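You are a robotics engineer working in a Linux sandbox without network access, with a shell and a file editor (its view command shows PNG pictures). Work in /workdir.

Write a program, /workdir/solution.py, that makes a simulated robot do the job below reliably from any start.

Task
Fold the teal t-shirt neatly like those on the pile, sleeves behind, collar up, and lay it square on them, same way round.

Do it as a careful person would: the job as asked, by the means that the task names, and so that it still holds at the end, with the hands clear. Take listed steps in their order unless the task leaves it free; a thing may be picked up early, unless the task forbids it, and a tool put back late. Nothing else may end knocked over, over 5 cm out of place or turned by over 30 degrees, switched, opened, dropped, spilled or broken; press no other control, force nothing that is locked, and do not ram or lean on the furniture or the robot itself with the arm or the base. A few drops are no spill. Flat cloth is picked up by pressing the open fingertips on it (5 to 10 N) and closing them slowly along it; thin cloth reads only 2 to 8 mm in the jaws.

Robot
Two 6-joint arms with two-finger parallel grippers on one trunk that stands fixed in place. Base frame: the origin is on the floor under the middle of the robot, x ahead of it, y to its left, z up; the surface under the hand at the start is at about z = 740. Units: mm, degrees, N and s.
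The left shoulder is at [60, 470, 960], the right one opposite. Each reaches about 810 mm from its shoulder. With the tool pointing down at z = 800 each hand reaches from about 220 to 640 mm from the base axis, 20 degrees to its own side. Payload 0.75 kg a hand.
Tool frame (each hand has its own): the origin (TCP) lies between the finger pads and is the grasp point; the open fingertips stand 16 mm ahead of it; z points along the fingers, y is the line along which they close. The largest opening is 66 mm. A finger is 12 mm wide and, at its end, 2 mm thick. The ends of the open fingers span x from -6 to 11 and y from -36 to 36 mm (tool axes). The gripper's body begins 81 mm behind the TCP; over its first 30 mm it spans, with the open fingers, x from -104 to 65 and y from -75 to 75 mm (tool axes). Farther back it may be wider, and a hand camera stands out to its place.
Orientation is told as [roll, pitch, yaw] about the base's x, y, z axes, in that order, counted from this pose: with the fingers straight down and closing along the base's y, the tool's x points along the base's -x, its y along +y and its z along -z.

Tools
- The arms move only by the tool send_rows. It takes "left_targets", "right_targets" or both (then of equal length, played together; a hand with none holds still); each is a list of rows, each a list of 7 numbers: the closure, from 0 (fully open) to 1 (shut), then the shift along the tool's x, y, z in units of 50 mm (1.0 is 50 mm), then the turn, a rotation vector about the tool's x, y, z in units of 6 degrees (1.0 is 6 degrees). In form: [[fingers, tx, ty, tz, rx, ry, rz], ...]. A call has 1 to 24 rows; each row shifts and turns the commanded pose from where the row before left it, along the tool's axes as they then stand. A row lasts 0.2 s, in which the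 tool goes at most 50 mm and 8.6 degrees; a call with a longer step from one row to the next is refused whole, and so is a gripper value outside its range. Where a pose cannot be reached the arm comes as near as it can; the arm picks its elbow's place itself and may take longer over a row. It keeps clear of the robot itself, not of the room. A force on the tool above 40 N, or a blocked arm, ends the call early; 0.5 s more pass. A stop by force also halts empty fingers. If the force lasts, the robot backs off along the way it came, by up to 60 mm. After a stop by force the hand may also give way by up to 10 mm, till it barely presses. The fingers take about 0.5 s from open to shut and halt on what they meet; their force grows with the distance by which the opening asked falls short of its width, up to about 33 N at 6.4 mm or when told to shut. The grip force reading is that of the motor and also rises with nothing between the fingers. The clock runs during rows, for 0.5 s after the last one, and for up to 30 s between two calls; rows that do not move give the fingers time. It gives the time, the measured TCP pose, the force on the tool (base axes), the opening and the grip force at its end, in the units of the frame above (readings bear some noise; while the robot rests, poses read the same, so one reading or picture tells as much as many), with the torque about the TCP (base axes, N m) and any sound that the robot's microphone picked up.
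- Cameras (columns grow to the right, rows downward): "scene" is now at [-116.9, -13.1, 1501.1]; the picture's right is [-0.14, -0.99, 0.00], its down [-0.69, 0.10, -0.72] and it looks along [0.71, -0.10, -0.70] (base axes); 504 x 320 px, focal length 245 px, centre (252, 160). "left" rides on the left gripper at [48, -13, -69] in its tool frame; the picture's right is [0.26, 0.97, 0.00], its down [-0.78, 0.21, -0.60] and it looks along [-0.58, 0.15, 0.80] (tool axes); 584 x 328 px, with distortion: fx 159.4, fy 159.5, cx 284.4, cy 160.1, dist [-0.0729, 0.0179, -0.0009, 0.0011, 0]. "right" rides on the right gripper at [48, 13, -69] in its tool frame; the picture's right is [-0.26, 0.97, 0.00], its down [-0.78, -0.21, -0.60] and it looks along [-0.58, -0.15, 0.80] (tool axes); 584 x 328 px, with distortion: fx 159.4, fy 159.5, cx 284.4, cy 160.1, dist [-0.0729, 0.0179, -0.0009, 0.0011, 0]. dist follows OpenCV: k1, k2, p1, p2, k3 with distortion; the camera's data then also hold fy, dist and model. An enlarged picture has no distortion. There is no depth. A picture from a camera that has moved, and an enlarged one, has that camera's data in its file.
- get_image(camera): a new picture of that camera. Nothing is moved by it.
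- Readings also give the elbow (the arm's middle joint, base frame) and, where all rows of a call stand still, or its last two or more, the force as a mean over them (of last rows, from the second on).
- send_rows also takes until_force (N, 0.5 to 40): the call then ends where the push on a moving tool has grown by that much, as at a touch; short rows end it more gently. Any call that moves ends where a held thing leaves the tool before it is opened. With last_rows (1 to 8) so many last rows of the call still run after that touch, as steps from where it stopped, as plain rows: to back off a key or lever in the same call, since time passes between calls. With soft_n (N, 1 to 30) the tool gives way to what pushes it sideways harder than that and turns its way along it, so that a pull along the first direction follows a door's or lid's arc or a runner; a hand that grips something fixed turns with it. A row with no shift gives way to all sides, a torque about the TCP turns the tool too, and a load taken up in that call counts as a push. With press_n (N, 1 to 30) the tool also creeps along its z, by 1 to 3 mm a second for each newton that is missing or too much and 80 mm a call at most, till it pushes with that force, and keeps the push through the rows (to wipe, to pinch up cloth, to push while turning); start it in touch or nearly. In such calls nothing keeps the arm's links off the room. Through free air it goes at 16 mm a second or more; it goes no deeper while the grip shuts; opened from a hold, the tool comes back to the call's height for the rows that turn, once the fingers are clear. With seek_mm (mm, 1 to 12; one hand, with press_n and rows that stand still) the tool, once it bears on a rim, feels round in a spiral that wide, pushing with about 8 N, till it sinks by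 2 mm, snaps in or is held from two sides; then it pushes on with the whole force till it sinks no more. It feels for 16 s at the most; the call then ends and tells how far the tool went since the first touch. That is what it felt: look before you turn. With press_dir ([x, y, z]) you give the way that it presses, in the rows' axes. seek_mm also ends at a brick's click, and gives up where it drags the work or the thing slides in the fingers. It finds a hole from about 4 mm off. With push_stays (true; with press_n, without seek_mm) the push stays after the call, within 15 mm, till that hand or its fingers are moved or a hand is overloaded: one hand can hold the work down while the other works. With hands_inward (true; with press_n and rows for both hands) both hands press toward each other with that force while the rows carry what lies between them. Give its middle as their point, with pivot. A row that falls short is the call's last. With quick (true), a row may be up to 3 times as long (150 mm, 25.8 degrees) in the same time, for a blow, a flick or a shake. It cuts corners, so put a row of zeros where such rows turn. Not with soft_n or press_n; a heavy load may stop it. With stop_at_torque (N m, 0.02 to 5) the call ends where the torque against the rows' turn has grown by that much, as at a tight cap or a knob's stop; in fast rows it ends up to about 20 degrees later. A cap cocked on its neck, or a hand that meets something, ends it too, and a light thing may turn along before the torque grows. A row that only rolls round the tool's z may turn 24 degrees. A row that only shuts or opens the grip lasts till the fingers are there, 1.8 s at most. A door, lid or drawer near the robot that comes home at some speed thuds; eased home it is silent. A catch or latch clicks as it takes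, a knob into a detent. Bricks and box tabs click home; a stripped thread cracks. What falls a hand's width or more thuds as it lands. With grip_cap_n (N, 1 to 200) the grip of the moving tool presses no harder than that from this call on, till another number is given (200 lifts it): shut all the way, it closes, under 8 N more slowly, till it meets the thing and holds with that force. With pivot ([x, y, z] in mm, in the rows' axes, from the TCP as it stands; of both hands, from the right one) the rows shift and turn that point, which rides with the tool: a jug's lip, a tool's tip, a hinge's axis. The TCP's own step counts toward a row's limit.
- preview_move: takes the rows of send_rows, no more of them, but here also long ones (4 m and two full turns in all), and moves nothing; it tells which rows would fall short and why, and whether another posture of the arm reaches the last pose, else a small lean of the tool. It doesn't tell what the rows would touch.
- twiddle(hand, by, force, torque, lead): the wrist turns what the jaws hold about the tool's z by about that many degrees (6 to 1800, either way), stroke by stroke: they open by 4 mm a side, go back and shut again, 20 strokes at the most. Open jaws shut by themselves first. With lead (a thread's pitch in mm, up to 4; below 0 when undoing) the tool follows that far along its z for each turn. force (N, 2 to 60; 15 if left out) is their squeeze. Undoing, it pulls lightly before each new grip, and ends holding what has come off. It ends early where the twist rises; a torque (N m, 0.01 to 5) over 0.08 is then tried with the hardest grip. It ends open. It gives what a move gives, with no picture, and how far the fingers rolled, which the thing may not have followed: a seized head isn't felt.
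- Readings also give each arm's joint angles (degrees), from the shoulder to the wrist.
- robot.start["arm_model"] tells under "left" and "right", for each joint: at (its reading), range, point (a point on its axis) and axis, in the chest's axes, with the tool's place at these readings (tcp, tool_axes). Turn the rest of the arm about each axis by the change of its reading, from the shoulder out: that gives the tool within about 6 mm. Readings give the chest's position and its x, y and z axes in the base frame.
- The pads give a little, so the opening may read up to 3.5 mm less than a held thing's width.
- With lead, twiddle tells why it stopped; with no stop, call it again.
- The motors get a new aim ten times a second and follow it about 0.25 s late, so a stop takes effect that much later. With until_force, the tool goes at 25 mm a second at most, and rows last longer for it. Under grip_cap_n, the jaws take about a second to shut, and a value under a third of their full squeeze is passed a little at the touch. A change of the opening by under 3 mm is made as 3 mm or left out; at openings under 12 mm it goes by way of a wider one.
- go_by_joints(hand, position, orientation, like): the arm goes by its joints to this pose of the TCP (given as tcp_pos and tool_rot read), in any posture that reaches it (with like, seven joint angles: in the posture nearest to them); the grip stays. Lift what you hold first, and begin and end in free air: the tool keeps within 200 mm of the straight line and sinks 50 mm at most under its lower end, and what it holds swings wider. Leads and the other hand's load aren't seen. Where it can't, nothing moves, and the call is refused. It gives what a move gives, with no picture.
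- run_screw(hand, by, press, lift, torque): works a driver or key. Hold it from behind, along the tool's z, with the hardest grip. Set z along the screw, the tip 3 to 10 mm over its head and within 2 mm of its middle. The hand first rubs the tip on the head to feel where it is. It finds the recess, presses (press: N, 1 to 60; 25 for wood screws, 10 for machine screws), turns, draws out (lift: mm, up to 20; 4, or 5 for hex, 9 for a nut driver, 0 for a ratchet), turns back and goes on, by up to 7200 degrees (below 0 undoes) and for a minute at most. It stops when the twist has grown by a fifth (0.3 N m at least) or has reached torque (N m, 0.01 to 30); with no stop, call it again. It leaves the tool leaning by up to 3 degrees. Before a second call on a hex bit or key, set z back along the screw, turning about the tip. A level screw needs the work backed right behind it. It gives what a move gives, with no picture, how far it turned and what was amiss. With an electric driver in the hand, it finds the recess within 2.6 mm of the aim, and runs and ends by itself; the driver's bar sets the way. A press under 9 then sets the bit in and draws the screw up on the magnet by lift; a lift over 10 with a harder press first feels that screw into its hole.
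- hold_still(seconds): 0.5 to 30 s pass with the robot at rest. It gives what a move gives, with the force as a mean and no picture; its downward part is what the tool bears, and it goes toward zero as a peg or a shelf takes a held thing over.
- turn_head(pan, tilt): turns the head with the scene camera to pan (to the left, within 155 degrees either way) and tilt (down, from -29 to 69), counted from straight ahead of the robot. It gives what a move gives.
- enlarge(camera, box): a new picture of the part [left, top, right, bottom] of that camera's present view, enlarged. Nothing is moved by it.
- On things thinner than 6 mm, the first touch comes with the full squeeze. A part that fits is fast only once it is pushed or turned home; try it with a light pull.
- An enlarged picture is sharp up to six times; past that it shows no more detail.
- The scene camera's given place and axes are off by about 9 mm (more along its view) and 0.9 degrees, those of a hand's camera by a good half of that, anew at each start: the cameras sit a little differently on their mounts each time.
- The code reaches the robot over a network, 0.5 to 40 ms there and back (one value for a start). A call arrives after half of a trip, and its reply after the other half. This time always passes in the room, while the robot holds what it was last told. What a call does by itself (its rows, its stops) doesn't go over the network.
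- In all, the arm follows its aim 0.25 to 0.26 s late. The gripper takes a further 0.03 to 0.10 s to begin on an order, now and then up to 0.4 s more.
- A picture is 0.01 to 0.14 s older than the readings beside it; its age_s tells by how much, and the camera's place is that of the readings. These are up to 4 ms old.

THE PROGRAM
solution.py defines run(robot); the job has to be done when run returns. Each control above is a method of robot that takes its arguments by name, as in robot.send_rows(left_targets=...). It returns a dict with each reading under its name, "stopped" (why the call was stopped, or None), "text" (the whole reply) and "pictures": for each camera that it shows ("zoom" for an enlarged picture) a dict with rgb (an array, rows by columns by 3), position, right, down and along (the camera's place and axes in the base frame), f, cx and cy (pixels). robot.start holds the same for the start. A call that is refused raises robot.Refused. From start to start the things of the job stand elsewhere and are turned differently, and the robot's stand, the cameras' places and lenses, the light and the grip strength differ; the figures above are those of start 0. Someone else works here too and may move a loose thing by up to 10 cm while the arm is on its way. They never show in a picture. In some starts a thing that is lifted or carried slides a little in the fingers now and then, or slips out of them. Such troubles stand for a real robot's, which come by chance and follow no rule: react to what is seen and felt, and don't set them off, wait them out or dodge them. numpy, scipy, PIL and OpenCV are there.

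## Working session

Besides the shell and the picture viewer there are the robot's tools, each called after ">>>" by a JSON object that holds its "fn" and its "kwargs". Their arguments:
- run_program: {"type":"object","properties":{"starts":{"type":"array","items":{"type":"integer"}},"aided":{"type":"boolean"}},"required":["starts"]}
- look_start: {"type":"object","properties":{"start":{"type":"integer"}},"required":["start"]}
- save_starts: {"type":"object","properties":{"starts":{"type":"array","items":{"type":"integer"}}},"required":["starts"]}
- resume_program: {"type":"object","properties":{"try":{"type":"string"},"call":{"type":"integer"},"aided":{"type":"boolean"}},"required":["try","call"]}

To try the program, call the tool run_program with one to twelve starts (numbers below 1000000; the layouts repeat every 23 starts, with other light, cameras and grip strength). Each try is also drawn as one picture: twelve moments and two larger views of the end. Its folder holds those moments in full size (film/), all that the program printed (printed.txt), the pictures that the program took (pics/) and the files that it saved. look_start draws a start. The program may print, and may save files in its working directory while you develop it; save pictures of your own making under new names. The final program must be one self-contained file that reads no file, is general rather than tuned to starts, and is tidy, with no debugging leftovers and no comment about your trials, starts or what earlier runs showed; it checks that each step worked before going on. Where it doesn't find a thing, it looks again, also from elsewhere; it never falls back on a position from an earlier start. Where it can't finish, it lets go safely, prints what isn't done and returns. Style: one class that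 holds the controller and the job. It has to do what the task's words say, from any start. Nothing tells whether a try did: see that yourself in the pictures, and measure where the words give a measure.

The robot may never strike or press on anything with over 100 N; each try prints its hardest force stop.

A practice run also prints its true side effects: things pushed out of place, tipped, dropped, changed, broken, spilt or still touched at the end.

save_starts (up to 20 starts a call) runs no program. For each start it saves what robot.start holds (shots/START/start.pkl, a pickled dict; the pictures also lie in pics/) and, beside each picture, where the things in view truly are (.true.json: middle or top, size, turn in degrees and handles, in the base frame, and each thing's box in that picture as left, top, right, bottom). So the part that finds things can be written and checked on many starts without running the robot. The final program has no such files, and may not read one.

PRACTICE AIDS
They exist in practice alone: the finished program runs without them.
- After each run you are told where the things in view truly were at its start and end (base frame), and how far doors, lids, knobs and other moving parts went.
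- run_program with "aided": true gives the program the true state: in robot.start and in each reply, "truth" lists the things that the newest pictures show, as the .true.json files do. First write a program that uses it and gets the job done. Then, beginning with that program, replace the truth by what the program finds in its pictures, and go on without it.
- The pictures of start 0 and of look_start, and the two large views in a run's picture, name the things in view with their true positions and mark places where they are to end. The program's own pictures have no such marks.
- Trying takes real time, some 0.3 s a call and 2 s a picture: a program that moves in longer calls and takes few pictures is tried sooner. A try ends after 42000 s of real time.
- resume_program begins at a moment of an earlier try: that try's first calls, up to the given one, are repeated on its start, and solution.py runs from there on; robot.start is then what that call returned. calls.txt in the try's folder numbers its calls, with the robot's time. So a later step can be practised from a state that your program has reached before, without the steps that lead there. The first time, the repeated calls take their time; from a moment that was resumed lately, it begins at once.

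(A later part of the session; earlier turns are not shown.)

View /workdir/pics/a.png

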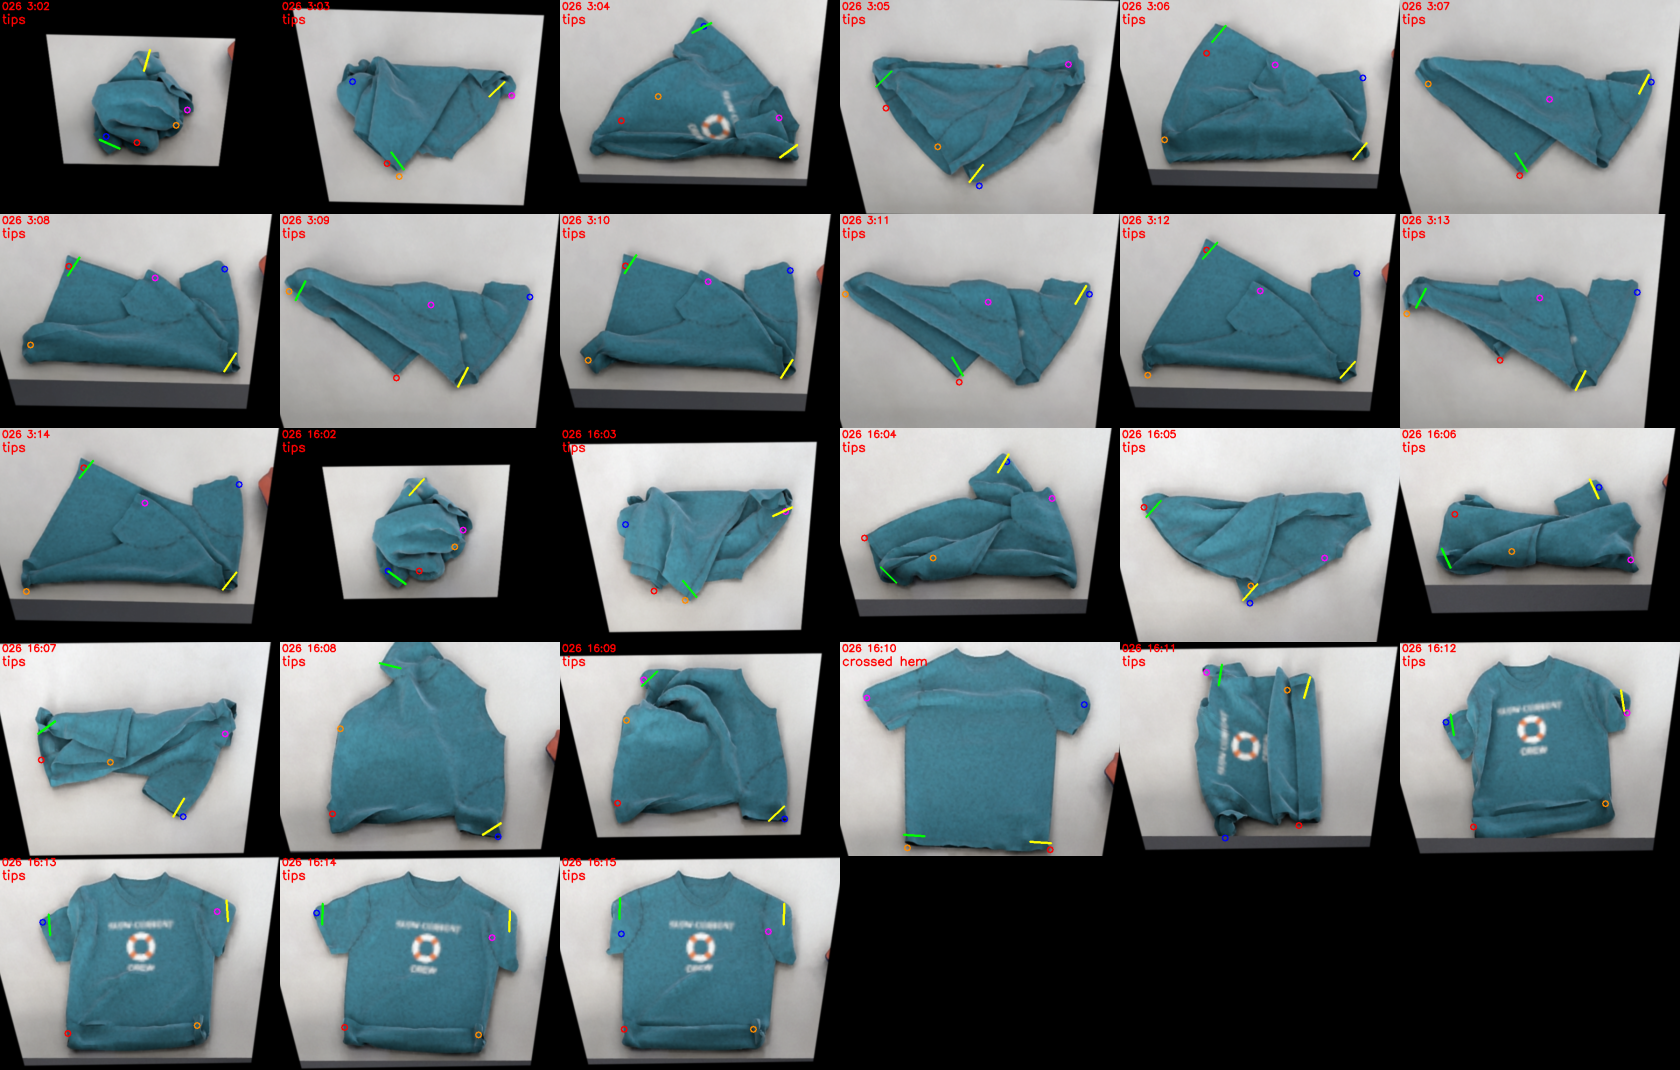

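```bash
cd /workdir; ls; ls dev dev/src; cat dev/build.sh; wc -l dev/src/*; cat dev/src/a_head.py dev/src/b_move.py
```

```text
__pycache__
dev
pics
runs
shots
solution.py
start0
dev:
build.sh
c1.py
decide.py
e1.py
e10.py
e11.py
e2.py
e3.py
e4.py
e5.py
e6.py
e7.py
e8.py
e9.py
fin.py
h.py
hang.py
lib.py
looks.py
m1.py
mock.py
mock2.py
mont.py
neat.py
off.py
ortho.py
pushes.py
rev.py
seq.py
show.sh
src
src_025
src_026
sum.py
tang.py
vis.py
x.sh

dev/src:
a_head.py
b_move.py
c_see.py
d_pile.py
e_shirt.py
f_hold.py
g_job.py
t_x.py
cd /workdir; cat dev/src/[a-r]_*.py > solution.py; python3 -m py_compile solution.py && wc -l solution.py
  132 dev/src/a_head.py
   62 dev/src/b_move.py
  142 dev/src/c_see.py
  117 dev/src/d_pile.py
   97 dev/src/e_shirt.py
  117 dev/src/f_hold.py
  226 dev/src/g_job.py
    4 dev/src/t_x.py
  897 total
"""Folds the teal t-shirt and lays it on the pile of folded shirts.

Lengths are in mm and angles in degrees, in the base frame. A hand's place is that of its
fingertips. Left and right of the shirt are as seen with its front up and its collar far.
"""
import itertools
from contextlib import suppress
from types import SimpleNamespace
import time  #DEV

import cv2
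import numpy as np
from scipy.ndimage import map_coordinates
from scipy.optimize import least_squares
from scipy.spatial.transform import Rotation

HANDS = ('left', 'right')
SIDE = {'left': 1., 'right': -1.}
SHOULDER = {'left': np.array([60., 470., 960.]), 'right': np.array([60., -470., 960.])}
PARK = {'left': np.array([300., 640., 1034.]), 'right': np.array([300., -640., 1034.])}
DOWN = np.diag([-1., 1., -1.])      # tool axes with the fingers straight down
TIP = 16.                           # from the TCP to the fingertips
WRIST = 216.                        # from the wrist to the fingertips
ARM = 606.                          # from the shoulder to the wrist, stretched out
JAWS = 66.
GRIPPER = np.array(list(itertools.product((-104., 65.), (-75., 75.), (-97., -130.))))    # its body, from the fingertips
TABLE = 740.
NEAREST = 232.                      # fingertips stay this far ahead, clear of the robot's deck
HEAD_POSES = ((0., 50.), (-25., 55.), (25., 55.), (0., 62.))
MAP_ORIGIN = np.array([140., -620.])    # views from above: row = x, column = y, 1 mm a pixel
MAP_SHAPE = (760, 1240)
PILE_HEIGHT = 42.
PILE_SIZE = np.array([229., 189.])
PILE_GYRATION = 105.
PACKET_LEVEL = TABLE + PILE_HEIGHT + 18     # where the folded shirt is widest when it lies on the pile
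BODY = 156.                         # half the width of the shirt's body
FOLD = 90.                          # from the shirt's centre line to each side fold
HEM = -293.                         # along the shirt, from the middle of its print
CREASE = -76.
COLLAR = 133.
SHOULDER_LINE = ((0, 40, 52, 132, 160), (COLLAR - 13, COLLAR - 8, COLLAR, COLLAR - 33, COLLAR - 42))


def run(robot):
    ShirtFolder(robot).run()


class ShirtFolder:
    def __init__(self, robot):
        self.robot = robot
        self.reply = robot.start
        self.aim = {h: self.measured(h) for h in HANDS}
        self.opening = {h: JAWS for h in HANDS}
        self.yaw = {}                   # of each holding hand, from the line between the hands
        self.misses = 0
        self.ends = []                  # where the shirt was last let go, the newer tip first
        self.head = None
        self.overview = None
        self.mount = np.zeros(6)
        self.white = np.ones(3)
        self.table = np.ones(MAP_SHAPE, bool)
        self.near = NEAREST
        self.pile = None                # its middle and the azimuth of its collar
        self.home = None                # the same before it was first pushed
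        self.t0 = time.time(); self.truth = []; self.shots = 0  #DEV

    def log(self, *a):  #DEV
        a = [np.round(v, 1).tolist() if isinstance(v, (np.ndarray, np.floating, float)) else v for v in a]  #DEV
        with open('log.txt', 'a') as f: print(f"[{self.reply['time_s']:.0f}s {time.time() - self.t0:.0f}r]", *a, file=f)  #DEV

    def say(self, tag):  #DEV
        self.log(tag, *[f"| {h[0]} {np.round(self.measured(h)[0]).astype(int).tolist()} err {np.round(self.measured(h)[0] - self.aim[h][0]).astype(int).tolist()} F {np.round(self.reply[h + '_contact_force']).astype(int).tolist()} w {self.reply[h + '_grip_width']} g {self.reply[h + '_gripper_force']:.0f}" for h in HANDS])  #DEV

    def true(self, name):  #DEV
        return next(({k: np.array(v).tolist() for k, v in t.items() if k in ('centre', 'yaw', 'own_corners', 'neck', 'lies_open', 'top_z', 'corners')} for t in self.truth if name in t['name']), None)  #DEV

    def sketch(self, tag, view, points=(), lines=()):  #DEV
        im = np.clip(view * 215, 0, 255).astype(np.uint8)[:, :, ::-1].copy()  #DEV
        px = lambda p: tuple(int(v) for v in (np.asarray(p)[:2] - MAP_ORIGIN)[::-1])  #DEV
        for l in lines: cv2.polylines(im, [np.array([px(p) for p in l])], True, (0, 255, 255), 1)  #DEV
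        for p in points: cv2.circle(im, px(p), 5, (0, 0, 255), -1)  #DEV
        self.shots += 1; cv2.imwrite(f'v{self.shots:02d}_{tag}.jpg', im[::-1, ::-1])  #DEV

    # ---------------------------------------------------------------- geometry

    @staticmethod
    def way(azimuth):
        return np.array([np.cos(np.radians(azimuth)), np.sin(np.radians(azimuth))])

    @staticmethod
    def azimuth(vector):
        return float(np.degrees(np.arctan2(vector[1], vector[0])))

    @staticmethod
    def wrap(angle, period=360.):
        return (angle + period / 2) % period - period / 2

    def frame(self, azimuth):
        """Rows: the given direction and the one to its left."""
        return np.array([self.way(azimuth), self.way(azimuth + 90)])

    def tilt(self, toward, angle):
        """The turn that makes fingers which point down point toward an azimuth."""
        return Rotation.from_rotvec(np.array([*self.way(toward - 90), 0]) * np.radians(angle)).as_matrix()

    def tool(self, yaw, lean=0.):
        """Tool axes for jaws that close level and across the azimuth yaw."""
        return self.tilt(yaw, lean) @ Rotation.from_euler('z', yaw, degrees=True).as_matrix() @ DOWN

    @staticmethod
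    def strain(hand, place, fingers):
        """How far the arm is past its limits with the fingers pointing these ways; below 0 it is at ease."""
        wrist = place - WRIST * fingers - SHOULDER[hand]
        level, length = np.linalg.norm(wrist[..., :2], axis=-1), np.linalg.norm(wrist, axis=-1)
        rise, elbow = np.degrees([np.arctan2(wrist[..., 2], level), np.arccos(np.minimum(1, length / ARM))])
        dip = np.degrees(np.arctan2(-fingers[..., 2], (fingers[..., :2] * wrist[..., :2]).sum(-1) / level))
        bend = dip + rise - elbow
        return np.max([length - ARM + 18, 4 * (12.5 - rise - elbow), 2 * (14 - bend), 2 * (bend - 120)], 0)

    def gap(self, poses):
        """The room between the two grippers' bodies."""
        left, right = (place + GRIPPER @ axes.T for place, axes in (poses[h] for h in HANDS))
        ways = self.way(np.arange(0, 360, 5))
        return ((left[:, :2] @ ways).min(0) - (right[:, :2] @ ways).max(0)).max()

    def pose(self, hand, place, axes):
        """The asked pose, with the tool tilted from or toward the shoulder as far as the arm needs."""
        place, angles = np.array(place, float), np.arange(-45, 88)
        tilts = self.tilt(self.azimuth(place - SHOULDER[hand]), angles[:, None]) @ axes
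        strain = np.maximum(self.strain(hand, place, tilts[..., 2]), 1000 * (tilts[:, 2, 2] + .05))
        return place, tilts[np.argmin(100 * strain.clip(0) + np.abs(angles))]

    # ---------------------------------------------------------------- moving

    def measured(self, hand):
        axes = Rotation.from_euler('xyz', self.reply[hand + '_tool_rot'], degrees=True).as_matrix() @ DOWN
        return np.array(self.reply[hand + '_tcp_pos']) + TIP * axes[:, 2], axes

    def move(self, *legs, step=48., rows=1, opening=None, **options):
        """Goes through the legs, each a dict of hand: pose. False if the robot stopped early."""
        hands = [h for h in HANDS if any(h in leg for leg in legs)]
        at = {h: (self.aim[h][0] - TIP * self.aim[h][1][:, 2], self.aim[h][1]) for h in hands}
        table = {h: [] for h in hands}
        for h in hands:
            self.opening[h] = self.opening[h] if opening is None else opening
        for leg in legs:
            self.aim.update(leg)
            shift = {h: self.aim[h][0] - TIP * self.aim[h][1][:, 2] - at[h][0] for h in hands}
            turn = {h: Rotation.from_matrix(at[h][1].T @ self.aim[h][1]).as_rotvec() for h in hands}
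            count = int(np.ceil(max(rows, *(np.linalg.norm(v) / step for v in shift.values()),
                                    *(np.degrees(np.linalg.norm(v)) / 8.4 / max(1, step / 50) for v in turn.values()))))
            for h, _ in itertools.product(hands, range(count)):
                place, axes = at[h]
                table[h].append([1 - self.opening[h] / JAWS, *(axes.T @ shift[h] / count / 50).tolist(),
                                 *(np.degrees(turn[h]) / count / 6).tolist()])
                at[h] = place + shift[h] / count, axes @ Rotation.from_rotvec(turn[h] / count).as_matrix()
        for first in range(0, len(table[hands[0]]), 24):
            self.reply = self.robot.send_rows(**{h + '_targets': table[h][first:first + 24] for h in hands}, **options)
            if self.reply['stopped'] or 'out of reach' in self.reply['text']:
                self.log('STOP', (self.reply['stopped'] or '')[:110], [l[:150] for l in self.reply['text'].split('\n') if 'out of reach' in l])  #DEV
                self.aim.update({h: self.measured(h) for h in hands})
                return False
        return True

    def shifted(self, hands, by):
        return {h: (self.aim[h][0] + by, self.aim[h][1]) for h in hands}

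    def park(self, hands=HANDS):
        """Lifts the hands and takes them out of the camera's way."""
        raised = {h: self.pose(h, np.maximum(self.aim[h][0], [-np.inf, -np.inf, TABLE + 150]), self.aim[h][1]) for h in hands}
        self.move(raised, {h: (PARK[h], DOWN) for h in hands})
        for h in hands:
            with suppress(self.robot.Refused):
                self.reply = self.robot.go_by_joints(hand=h, position=(PARK[h] + [0, 0, TIP]).tolist(), orientation=[0, 0, 0])
                self.aim[h] = PARK[h], DOWN

    def touch_down(self, goals, opening, force):
        """Sets the fingertips down at the goals, hand: (place, axes), and presses."""
        poses = {h: self.pose(h, *goal) for h, goal in goals.items()}
        self.move({h: self.pose(h, place + [0, 0, 130], axes) for h, (place, axes) in poses.items()},
                  {h: (place + [0, 0, 40], axes) for h, (place, axes) in poses.items()}, opening=opening)
        lag = {h: np.clip(self.aim[h][0] - self.measured(h)[0], -12, 12) * [1, 1, 0] for h in goals}
        self.move({h: (place + lag[h] + [0, 0, 7], axes) for h, (place, axes) in poses.items()}, rows=3)
        self.say('near')  #DEV
        for _ in range(6):
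            heights = {h: self.measured(h)[0][2] for h in goals}
            self.move(self.shifted(goals, [0, 0, -2.5]), rows=3, press_n=force)
            for h in goals:
                place, axes = self.aim[h]
                self.aim[h] = place + axes[:, 2] * (self.measured(h)[0][2] - 2 - place[2]) / axes[2, 2], axes
            if all(heights[h] - self.measured(h)[0][2] < 4 for h in goals):
                break
        self.say('pressed')  #DEV
```

```bash
cd /workdir; cat dev/src/c_see.py dev/src/d_pile.py
```

```text
    # ---------------------------------------------------------------- seeing

    def camera(self, picture, mount=None):
        """The 3 x 4 matrix of a picture, corrected for how the camera sits on its mount."""
        mount = self.mount if mount is None else mount
        axes = np.array([picture[k] for k in ('right', 'down', 'along')], float)
        place = np.array(picture['position']) + mount[3:] @ axes
        axes = Rotation.from_rotvec(np.radians(mount[:3])).as_matrix() @ axes
        lens = np.array([[picture['f'], 0, picture['cx'] - .5], [0, picture['f'], picture['cy'] - .5], [0, 0, 1]])
        return lens @ np.c_[axes, -axes @ place]

    def pixels(self, picture, points, mount=None):
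        matrix = self.camera(picture, mount)
        seen = np.asarray(points, float) @ matrix[:, :3].T + matrix[:, 3]
        return seen[..., :2] / seen[..., 2:]

    def turn_head(self, pan, tilt):
        if (pan, tilt) != self.head:
            self.head, self.reply = (pan, tilt), self.robot.turn_head(pan=pan, tilt=tilt)
        self.overview = self.robot.get_image(camera='scene')['pictures']['scene']

    def photograph(self, low, high, z=TABLE):
        """An enlarged picture of the level rectangle between two corners."""
        spots = self.pixels(self.overview, [(x, y, z) for x in (low[0], high[0]) for y in (low[1], high[1])])
        size = self.overview['rgb'].shape[1::-1]
        box = [*np.clip(spots.min(0), 0, size), *np.clip(spots.max(0) + 1, 0, size)]
        reply = self.robot.enlarge(camera='scene', box=[int(v) for v in box])
        self.truth = reply.get('truth', [])  #DEV
        return reply['pictures']['zoom']

    def from_above(self, picture, z):
        """The picture laid onto the plane at height z, with the table's white as 1."""
        plane = np.array([[0, 1, MAP_ORIGIN[0]], [1, 0, MAP_ORIGIN[1]], [0, 0, z], [0, 0, 1]])
        view = cv2.warpPerspective(picture['rgb'], self.camera(picture) @ plane, MAP_SHAPE[::-1],
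                                   flags=cv2.INTER_LINEAR | cv2.WARP_INVERSE_MAP)
        return (cv2.GaussianBlur(view, (0, 0), 1) / self.white).astype(np.float32)

    @staticmethod
    def disc(radius):
        return cv2.getStructuringElement(cv2.MORPH_ELLIPSE, (2 * radius + 1,) * 2)

    def blob(self, mask):
        """The largest patch of a mask, with its holes filled."""
        mask = cv2.morphologyEx(mask.astype(np.uint8), cv2.MORPH_OPEN, self.disc(2))
        mask = cv2.morphologyEx(mask, cv2.MORPH_CLOSE, self.disc(3))
        outlines = cv2.findContours(mask, cv2.RETR_EXTERNAL, cv2.CHAIN_APPROX_NONE)[0]
        return cv2.drawContours(np.zeros_like(mask), sorted(outlines, key=cv2.contourArea)[-1:], -1, 1, -1) > 0

    @staticmethod
    def points(mask):
        return np.argwhere(mask) + MAP_ORIGIN

    @staticmethod
    def holds(mask, points):
        """Whether the mask is set at each of the points."""
        index = np.clip(np.round(np.asarray(points) - MAP_ORIGIN).astype(int), 0, np.subtract(MAP_SHAPE, 1))
        return mask[index[..., 0], index[..., 1]]

    @staticmethod
    def teal(view):
        red, green, blue = np.moveaxis(view, -1, 0)
        return (red < .8 * green) & (blue > .92 * green) & (blue < 1.4 * green + .02) & (green > .025)

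    @staticmethod
    def colourfulness(view):
        return 1 - view.min(-1) / (view.max(-1) + 1e-3)

    def survey_table(self):
        """Takes the table's colour and outline; returns where it is bare."""
        self.white = np.ones(3)
        view = self.from_above(self.overview, TABLE)
        self.white = np.median(view[160:620, 170:1070].reshape(-1, 3), 0)
        view = cv2.GaussianBlur(view / self.white, (0, 0), 3)
        bare = (self.colourfulness(view) < .1) & (view[..., 1] > .55)
        bare[:int(NEAREST - MAP_ORIGIN[0]) - 10] = False
        bare = cv2.morphologyEx(bare.astype(np.uint8), cv2.MORPH_OPEN, self.disc(15)) > 0
        left, top, width, height = cv2.boundingRect(self.blob(bare).astype(np.uint8))
        self.near = max(NEAREST, top + MAP_ORIGIN[0] + 8)
        self.table = np.zeros(MAP_SHAPE, bool)
        self.table[top * (self.near > NEAREST + 15):top + height, left:left + width] = True
        self.log('table', top + MAP_ORIGIN[0], top + height + MAP_ORIGIN[0], left + MAP_ORIGIN[1], left + width + MAP_ORIGIN[1], self.white)  #DEV
        return bare & self.table

    def sight_fingertip(self, hand):
        """Where the shut fingertips are and where a picture shows them, if it does."""
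        place, axes = self.measured(hand)
        picture = self.photograph(place[:2] - 70, place[:2] + 70, place[2])
        expected, behind = self.pixels(picture, [place, place - 40 * axes[:, 2]])
        scale = np.linalg.norm(expected - behind)
        image = cv2.GaussianBlur(picture['rgb'], (0, 0), 1) / self.white
        dark = (image[..., 1] < .68 * np.percentile(image[..., 1], 75)) & (self.colourfulness(image) < .25)
        finger = np.argwhere(self.blob(dark))[:, ::-1]
        finger = finger[np.linalg.norm(finger - expected, axis=1) < 1.6 * scale]
        if len(finger) < 200:
            return None
        ahead = finger @ (expected - behind) / scale
        seen = finger[ahead > ahead.max() - 3].mean(0)
        return (picture, place, seen, scale / 40) if np.linalg.norm(seen - expected) < 1.3 * scale else None

    def calibrate(self):
        """Finds how the head camera sits on its mount from the sight of the fingertips."""
        self.turn_head(*HEAD_POSES[0])
        room = cv2.distanceTransform(self.survey_table().astype(np.uint8), cv2.DIST_L2, 5)
        eye, z = np.array(self.overview['position']), TABLE + 95
        spots = {h: [] for h in HANDS}
        for h, wish in itertools.product(HANDS, ((290, 300), (520, 330), (500, 90))):
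            grid = np.array([(x, SIDE[h] * y) for x in range(280, 560, 20) for y in range(60, 420, 20)], float)
            backdrop = eye[:2] + (grid - eye[:2]) * (eye[2] - TABLE) / (eye[2] - z)
            cost = np.linalg.norm(grid * [1, SIDE[h]] - wish, axis=1) + 20 * np.maximum(0, 60 - self.holds(room, backdrop))
            spots[h].append([*grid[np.argmin(cost)], z])
        sights = []
        for pair in zip(*spots.values()):
            self.move({h: self.pose(h, spot, self.tool(-90 * SIDE[h], 25)) for h, spot in zip(HANDS, pair)}, opening=0)
            sights += filter(None, map(self.sight_fingertip, HANDS))

        def misfit(mount):
            errors = [(self.pixels(picture, place, mount) - seen) / scale / 3 for picture, place, seen, scale in sights]
            return np.concatenate([*errors, mount[:3] / .7, mount[3:] / 6])

        self.mount = least_squares(misfit, np.zeros(6), loss='soft_l1').x
        self.log('mount', self.mount, 'res', misfit(self.mount)[:-6] * 3)  #DEV
        self.park()

    def search(self, name, colours, z):
        """A close view from above of the thing with these colours, and its mask. The head tries several angles."""
        for head in HEAD_POSES:
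            self.turn_head(*head)
            points = self.points(self.blob(colours(self.from_above(self.overview, z)) & self.table))
            if len(points) > 8000:
                picture = self.photograph(points.min(0) - 35, points.max(0) + 35, z)
                self.picture = picture  #DEV
                view = self.from_above(picture, z)
                mask = self.blob(colours(view) & self.table)
                if mask.sum() > 8000:
                    return view, mask
        raise RuntimeError(f'{name} is not to be seen')

    def rectangle(self, points):
        """Middle, azimuth of the longer side, and (length, width) of the rectangle around points."""
        middle, size, azimuth = cv2.minAreaRect(points.astype(np.float32))
        return np.array(middle), azimuth + 90 * (size[1] > size[0]), np.array(sorted(size)[::-1])

    # ---------------------------------------------------------------- the pile

    def find_pile(self):
        """Looks where the pile lies. A view in which it is partly hidden doesn't count."""
        view, pile = self.search('the pile', lambda view: (self.colourfulness(view) > .35) & ~self.teal(view) & (view.max(-1) > .2),
                                 TABLE + PILE_HEIGHT - 9)
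        tint = view / (view.sum(-1, keepdims=True) + 1e-3)
        alike = np.linalg.norm(tint - np.median(tint[pile], 0), axis=-1) < .12
        top = self.blob(alike & pile)
        middle, azimuth, size = self.rectangle(self.points(top))
        printed = self.points(top & ~alike)
        if len(printed) and (printed.mean(0) - middle) @ self.way(azimuth) > 0:
            azimuth = self.wrap(azimuth + 180)
        if self.pile is None or np.abs(size + 9 - PILE_SIZE).max() < 16:
            self.pile = middle + 5 * self.way(azimuth), azimuth
        self.log('pile', self.pile[0], self.pile[1], size, self.true('red'), self.true('blue'))  #DEV

    def on_pile(self, places):
        """Places as lengths along and across the pile, from its middle."""
        return (places - self.pile[0]) @ self.frame(self.pile[1]).T

    def ground(self, place):
        """The place with the height of what the shirt lies on there."""
        return np.append(place, TABLE + PILE_HEIGHT * np.all(np.abs(self.on_pile(place)) < PILE_SIZE / 2 + 15))

    def lane(self, half=145.):
        """The y at which a shirt that is held twice this wide stays clear of the pile."""
        return max(60., self.pile[0][1] + np.abs(self.frame(self.pile[1])[:, 1]) @ PILE_SIZE / 2 + 32 + max(half, 145))

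    def plan_push(self, cost, usable):
        """The arc, pushed from one of the pile's sides, that lowers the cost most: contacts, headings, and the pile after it."""
        middle, azimuth = self.pile
        best = cost(middle[None], np.array([azimuth]))[0] - 4, None
        lengths = np.arange(10., 280., 5.)
        for quarter, drift, bend in itertools.product(range(4), np.linspace(-.15, .15, 7), np.linspace(-.24, .24, 25)):
            depth, half = PILE_SIZE[::-1] / 2 if quarter % 2 else PILE_SIZE / 2
            offset = -(PILE_GYRATION ** 2 * np.radians(bend) + depth * drift)
            if abs(offset) > half - 45:
                continue
            turns = azimuth + bend * lengths
            headings = turns + 90 * quarter
            ahead, left = self.way(headings).T, self.way(headings + 90).T
            middles = middle + np.cumsum(ahead + drift * left, 0) * 5 + 5 * (ahead[0] + drift * left[0])
            contacts = middles - (depth + 7) * ahead + np.clip(offset, 60 - half, half - 60) * left
            allowed = np.logical_and.accumulate(usable(contacts, headings) & usable(contacts[:1] - 38 * ahead[:1], headings[:1]))
            costs = np.where(allowed, cost(middles, turns) + 20 * abs(drift) + 20 * abs(bend) + 6 * (quarter == 2), np.inf)
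            last = int(np.argmin(costs))
            if costs[last] < best[0]:
                best = costs[last], (contacts[:last + 1], headings[:last + 1], (middles[last], turns[last]))
        return best[1]

    def push(self, contacts, headings):
        """Pushes low on the pile's side with the right hand's spread fingertips."""
        hand, halfway = 'right', len(contacts) // 2
        off = self.wrap(headings[halfway] - self.azimuth(contacts[halfway] - SHOULDER[hand][:2]))
        tools = [self.tool(heading, 22) if abs(off) <= 90 else self.tool(heading + 180, -26) for heading in headings]
        self.touch_down({hand: ([*(contacts[0] - 38 * self.way(headings[0])), TABLE], tools[0])}, JAWS, 2)
        z = self.aim[hand][0][2] + 10
        legs = [{hand: self.pose(hand, [*place, z], axes)} for place, axes in list(zip(contacts, tools))[::-4][::-1]]
        self.move(self.shifted([hand], [0, 0, 10]), *legs, step=25)
        self.say('pushed')  #DEV
        self.move({hand: self.pose(hand, self.aim[hand][0] + [*(-35 * self.way(headings[-1])), 15], tools[-1])})
        self.park([hand])

    def move_pile(self, cost, enough, find, shirt):
        """Pushes the pile, keeping off the shirt, until it lies well enough; returns the number of pushes."""
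        def usable(places, headings):
            room = places[:, 0] - 50 * np.cos(np.radians(headings)).clip(0) > NEAREST + 10
            reach = np.linalg.norm(places - SHOULDER['right'][:2], axis=1)
            free = True if shirt is None else self.beyond(shirt, places) > 45
            return room & free & (reach < 640) & (reach > 190) & self.holds(self.table, places)

        for pushes in range(6):
            plan = None if enough(*self.pile) else self.plan_push(cost, usable)
            if plan is None:
                return pushes
            self.home = self.home or self.pile
            contacts, headings, self.pile = plan
            self.log('push', contacts[0], contacts[-1], headings[0], headings[-1], *self.pile)  #DEV
            self.push(contacts, headings)
            find()
        return 6

    def out_of_reach(self, middles, azimuths):
        """By how much a pile lies too far off for folding a shirt onto it with both hands."""
        def at(along, across):
            return middles + along * self.way(azimuths).T + across * self.way(azimuths + 90).T

        return np.max([np.linalg.norm(at(-90, -113) - SHOULDER['left'][:2], axis=-1) - 790,
                       np.linalg.norm(at(72, 78) - SHOULDER['right'][:2], axis=-1) - 705,
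                       self.near - at(-90, 78)[..., 0], 3 * (np.abs(self.wrap(azimuths + 25)) - 35)], 0)

    def displacement(self, middles, azimuths):
        middle, azimuth = self.home or self.pile
        return np.hypot(np.linalg.norm(middles - middle, axis=-1), 1.6 * self.wrap(azimuths - azimuth))

    def fetch_pile(self, shirt):
        """Pushes the pile up beside the shirt, where both hands reach all of it. True if it was pushed."""
        rim = np.array([(along, across) for along in (-1, -.5, 0, .5, 1) for across in (-1, 1)]) * PILE_SIZE / 2

        def cost(middles, azimuths):
            rims = middles + rim[:, :1, None] * self.way(azimuths).T + rim[:, 1:, None] * self.way(azimuths + 90).T
            room = self.beyond(shirt, rims.reshape(-1, 2)).reshape(len(rim), -1).min(0)
            return (np.maximum(0, self.out_of_reach(middles, azimuths) + 20) + 2 * np.maximum(0, 20 - room)
                    + .1 * self.displacement(middles, azimuths))

        self.find_pile()
        pushes = self.move_pile(cost, lambda *pile: self.out_of_reach(*pile) < 0, self.find_pile, shirt)
        if self.out_of_reach(*self.pile) > 25:
            raise RuntimeError('the pile cannot be brought within reach of both hands')
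        return pushes > 0

    def return_pile(self, find, shirt=None):
        """Pushes the pile back to where it lay. True if it is there."""
        self.move_pile(self.displacement, lambda *pile: self.displacement(*pile) < 24, find, shirt)
        return self.displacement(*self.pile) < 42
```

```bash
cd /workdir; cat dev/src/e_shirt.py dev/src/f_hold.py
```

```text
    # ---------------------------------------------------------------- seeing the shirt

    def look(self, z=TABLE + 4):
        """The shirt from above: its points, the distance from its outline, and the points of its print."""
        view, mask = self.search('the teal t-shirt', self.teal, z)
        points = self.points(mask)
        inside = cv2.distanceTransform(mask.astype(np.uint8), cv2.DIST_L2, 5)
        outside = cv2.distanceTransform((~mask).astype(np.uint8), cv2.DIST_L2, 5)
        printed = (view[..., 0] > 1.9 * np.median(view[..., 0][mask])) & (view[..., 0] > .75 * view[..., 1]) & (inside > 6)
        shirt = SimpleNamespace(view=view, mask=mask, points=points, distance=outside - inside, print_mask=printed,
                                printed=self.points(printed), front_up=printed.sum() > 2500)
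        self.shots += 1; import pickle; pickle.dump((self.picture, self.mount, self.white, self.true('teal'), z), open(f'look{self.shots:02d}.pkl', 'wb'))  #DEV
        self.log('look', self.shots, 'area', len(points), 'print', len(shirt.printed), self.true('teal'))  #DEV
        return shirt

    @staticmethod
    def beyond(shirt, places):
        """How far outside the shirt's outline each place is; negative inside."""
        return map_coordinates(shirt.distance, (np.atleast_2d(places) - MAP_ORIGIN).T, order=1, mode='nearest')

    def edge(self, shirt, start, azimuth):
        """Where a line from a place on the shirt leaves it."""
        line = start + np.arange(500)[:, None] * self.way(azimuth)
        return line[np.argmax(self.beyond(shirt, line) > 0)]

    def fit(self, shirt, end):
        """Lays the outline of a smooth shirt, whose lower edge lies about at end, over the seen one."""
        across = np.linspace(-135, 135, 11)
        top = np.c_[np.interp(np.abs(.9 * across), *SHOULDER_LINE), .9 * across]

        def gaps(pose):
            sides = [(along, side) for side in (BODY, -BODY) for along in np.arange(end + 15, max(end + 30, -75), 30)]
            marks = np.vstack([top, np.c_[np.full(11, pose[3]), across], sides])
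            found = self.beyond(shirt, pose[:2] + marks @ self.frame(pose[2]))
            if end > HEM:       # the hem may show beyond the shoulders
                found[:11] -= found[:11].clip(top[:, 0] - COLLAR, 0)
            return found

        def misfit(pose):
            astray = (shirt.printed.mean(0) - pose[:2]) / 1.5 if len(shirt.printed) > 300 else np.zeros(2)
            return np.r_[gaps(pose), astray, (pose[3] - end) / 10]

        guesses = [[*(shirt.points.mean(0) - (COLLAR + end) / 2 * self.way(azimuth)), azimuth, end] for azimuth in range(-180, 180, 30)]
        best = min((least_squares(misfit, guess, loss='soft_l1', f_scale=6, x_scale=[1, 1, .3, 1], max_nfev=25) for guess in guesses),
                   key=lambda result: result.cost).x
        errors = np.abs(gaps(best))
        self.log('fit', best, 'mean', errors.mean(), *[np.round(v).astype(int).tolist() for v in np.split(gaps(best), [11, 22])])  #DEV
        return SimpleNamespace(origin=best[:2], azimuth=self.wrap(best[2]), end=best[3], worst=errors.max(), mean=errors.mean())

    def tips(self, shirt):
        """The corners and flaps that stick out of the shirt: rows of x, y and how far they do."""
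        radius = min(55, -.75 * shirt.distance.min())
        proud = (cv2.distanceTransform((shirt.distance > -radius).astype(np.uint8), cv2.DIST_L2, 5) - radius) * shirt.mask
        count, labels = cv2.connectedComponents((proud > 4).astype(np.uint8))
        patches = [labels == label for label in range(1, count)]
        return np.array([[*np.average(self.points(patch), 0, proud[patch] ** 2), proud[patch].max()] for patch in patches]).reshape(-1, 3)

    def depth(self):
        """How far from an edge to pinch; it varies after a miss."""
        return 17 + self.misses % 3 * 5

    def inset(self, shirt, place, hand):
        """The nearest place deep enough inside the outline to pinch, within the hand's reach if that is close."""
        deep = self.points(shirt.distance <= max(-self.depth(), shirt.distance.min() + 3))
        deep = deep[deep[:, 0] >= min(self.near + 6, deep[:, 0].max())]
        far = np.linalg.norm(deep - SHOULDER[hand][:2], axis=1) > 698
        return deep[np.argmin(np.linalg.norm(deep - place, axis=1) + 35 * far)]

    def packet(self):
        """The shirt on the pile, with the middle and azimuth of the rectangle around it."""
        packet = self.look(PACKET_LEVEL)
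        packet.middle, azimuth, _ = self.rectangle(packet.points)
        packet.azimuth = self.pile[1] + self.wrap(azimuth - self.pile[1], 90)
        self.log('packet', packet.middle, packet.azimuth, self.true('red'), self.true('blue'))  #DEV
        return packet

    def faults(self, packet):
        """What is wrong with the shirt as it lies on the pile."""
        placed = self.on_pile(packet.points)
        points, printed = ((places - packet.middle) @ self.frame(packet.azimuth).T for places in (packet.points, packet.printed))
        size = np.ptp(points, axis=0)
        sides = [[self.edge(packet, packet.middle + step * self.way(packet.azimuth + turn + 90), packet.azimuth + turn)
                  for step in range(-70, 71, 10)] for turn in (90, 180, 270)]
        sticking_out = max(size[turn % 180 // 90] / 2 - np.median((side - packet.middle) @ self.way(packet.azimuth + turn))
                           for turn, side in zip((90, 180, 270), sides))
        shade = np.log(cv2.GaussianBlur(packet.view[..., 2], (0, 0), 2) + 1e-3)
        plain = (packet.distance < -16) & (cv2.dilate(packet.print_mask.astype(np.uint8), self.disc(14)) == 0)
        wrinkles = np.abs(shade - cv2.GaussianBlur(shade, (0, 0), 6))[plain].mean()
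        checks = {'its size is not that of the pile': np.abs(size - PILE_SIZE).max() > 23,
                  'its edges are off those of the pile': np.abs([placed.max(0) - PILE_SIZE / 2, placed.min(0) + PILE_SIZE / 2]).max() > 22,
                  'it is not square': len(points) < .83 * size.prod() or abs(packet.azimuth - self.pile[1]) > 9,
                  'a part sticks out': sticking_out > 15,
                  'it is wrinkled': wrinkles > .0225,
                  'its front is not in the middle on top': len(printed) < 2800 or np.abs(printed.mean(0) - [-25, 0]).max() > 21}
        self.log('faults', size, 'edges', placed.min(0) + PILE_SIZE / 2, placed.max(0) - PILE_SIZE / 2, 'fill', 100 * len(points) / size.prod(), 'out', sticking_out, 'wr', wrinkles * 1000, 'print', len(printed), printed.mean(0), [k for k, v in checks.items() if v])  #DEV
        return [fault for fault, found in checks.items() if found]

    # ---------------------------------------------------------------- holding cloth

    def stances(self, hand, place, ridge=0., weight=0.):
        """The tool axes with which a hand can pinch at a place, each with a cost for leaning and missing the ridge."""
        outward = self.azimuth(place - SHOULDER[hand])
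        found = []
        for off, lean in itertools.product(np.arange(-90, 90, 7.5), range(0, 43, 3)):
            axes = self.tool(outward + self.wrap(ridge + off - outward, 180), lean)
            if self.strain(hand, place - [0, 0, 8], axes[:, 2]) <= -2:
                found.append((lean ** 2 / 30 + weight * abs(off), axes))
        return found

    def stand(self, places, ridge, weight):
        """The best poses for pinching at places, hand: (x, y, z), that keep the grippers apart; or None."""
        choices = itertools.product(*(self.stances(h, place, ridge, weight) for h, place in places.items()))
        for choice in sorted(choices, key=lambda choice: sum(cost for cost, _ in choice)):
            poses = {h: (place, axes) for (h, place), (_, axes) in zip(places.items(), choice)}
            if len(poses) == 1 or self.gap(poses) > 22:
                return poses
        return None

    def holding(self):
        return [h for h in HANDS if self.opening[h] == 0 and self.reply[h + '_grip_width'] > 1.1]

    def pinch(self, poses, apart=0.):
        """Presses the open fingertips on the cloth and shuts them. False, with the hands parked, if they miss it.

        A leaning hand tends to skid as it shuts, so it is drawn back a little; both can be drawn apart as well.
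        """
        self.log('pinch', *[np.r_[p[:2], self.azimuth(a[:, 1]) - 90, np.degrees(np.arccos(min(1, -a[2, 2])))] for p, a in poses.values()])  #DEV
        self.touch_down(poses, 46, 6)
        outward = apart * self.way(self.bar()[3])
        shut = {h: (self.aim[h][0] + [*(SIDE[h] * outward - 9 * axes[:2, 2]), -1], self.aim[h][1]) for h, (_, axes) in poses.items()}
        for _ in range(3):
            if self.move(shut, opening=0, press_n=6):
                break
        self.say('pinched')  #DEV
        self.move(self.shifted(poses, [0, 0, 4]), rows=3)
        self.say('eased')  #DEV
        self.yaw = {h: self.azimuth(axes[:, 1]) - 90 - self.bar()[3] for h, (_, axes) in poses.items()}
        if len(self.holding()) == len(poses):
            return True
        self.misses += 1
        self.release()
        return False

    def release(self):
        for _ in range(3):
            if self.move(self.shifted(HANDS, [0, 0, 2]), rows=3, opening=28):
                break
        self.move({h: self.pose(h, place - 50 * axes[:, 2] + [0, 0, 25], axes) for h, (place, axes) in self.aim.items()})
        self.park()
        self.ends = []

    def bar(self):
        """The line between the hands: x, y, z of its middle, its azimuth and half its length."""
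        left, right = (self.aim[h][0] for h in HANDS)
        return np.array([*(left + right) / 2, self.azimuth(left - right), np.linalg.norm((left - right)[:2]) / 2])

    def carry(self, *stops, step=46., **options):
        """Takes the bar through stops, each a dict of what changes. True if both hands still hold."""
        sag = {h: np.clip(self.aim[h][0][2] - self.measured(h)[0][2], 0, 30) for h in HANDS}
        now, legs = self.bar() - [0, 0, np.mean(list(sag.values())), 0, 0], []
        for stop in stops:
            change = np.array([stop.get(name, value) for name, value in zip(('x', 'y', 'z', 'azimuth', 'half'), now)]) - now
            change[3] = self.wrap(change[3])
            way = np.linalg.norm(change[:3]) + abs(np.radians(change[3])) * now[4] + abs(change[4])
            count = int(np.ceil(max(way / step, abs(change[3]) / 7, 1)))
            for x, y, z, azimuth, half in now + np.outer(np.arange(1, count + 1) / count, change):
                for lean in range(0, 46, 3):
                    poses = {h: self.pose(h, [*([x, y] + SIDE[h] * half * self.way(azimuth)), z + sag[h]],
                                          self.tilt(azimuth, -SIDE[h] * lean) @ self.tool(azimuth + self.yaw[h])) for h in HANDS}
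                    if self.gap(poses) > 26:
                        break
                legs.append(poses)
            now = now + change
        done = self.move(*legs, step=49.5, **options)
        self.say('carried')  #DEV
        return done and len(self.holding()) == 2

    def stretch(self, least, most):
        """Draws the hands apart until the cloth between them is taut, which it hardly is below least."""
        for attempt in range(4):
            before, azimuth = dict(self.aim), self.bar()[3]
            self.carry({'half': most}, step=15, until_force=7)
            outward = np.append(self.way(azimuth), 0)
            gains = [(self.aim[h][0] - before[h][0]) @ outward for h in HANDS]
            self.aim = {h: (before[h][0] + gain * outward, self.aim[h][1]) for h, gain in zip(HANDS, gains)}
            self.log('taut', self.bar()[4])  #DEV
            if len(self.holding()) < 2 or self.bar()[4] > least or attempt and gains[0] - gains[1] < 12:
                break
        return len(self.holding()) == 2

    def set_down(self):
        """Lays down whatever is still held, drawing it out along the table, and lets go."""
        holding = self.holding()
        if len(holding) == 2:
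            self.carry({'z': TABLE + 400}, {'x': 280, 'y': self.lane(), 'azimuth': 90}, {'x': 520, 'z': TABLE + 14})
        elif holding:
            hand, other = holding[0], HANDS[holding[0] == 'left']
            place, axes = self.aim[hand][0], self.tool(self.azimuth(self.aim[hand][1][:, 1]) - 90)
            self.move(self.shifted([other], [0, 90 * SIDE[other], 60]), opening=28)
            self.park([other])
            path = np.vstack([np.linspace(place, [*place[:2], TABLE + 480], 7)[1:],
                              np.linspace([*place[:2], TABLE + 480], [320, 170, TABLE + 480], 7)[1:],
                              np.linspace([320, 170, TABLE + 440], [520, self.lane() - 60, TABLE + 30], 12)])
            self.move(*[{hand: self.pose(hand, place, axes)} for place in path])
        self.release()

    def let_go(self, laid):
        """Lets go where the hands are if the shirt was laid, else sets it down first."""
        if laid:
            self.release()
        else:
            self.set_down()
        return laid
```

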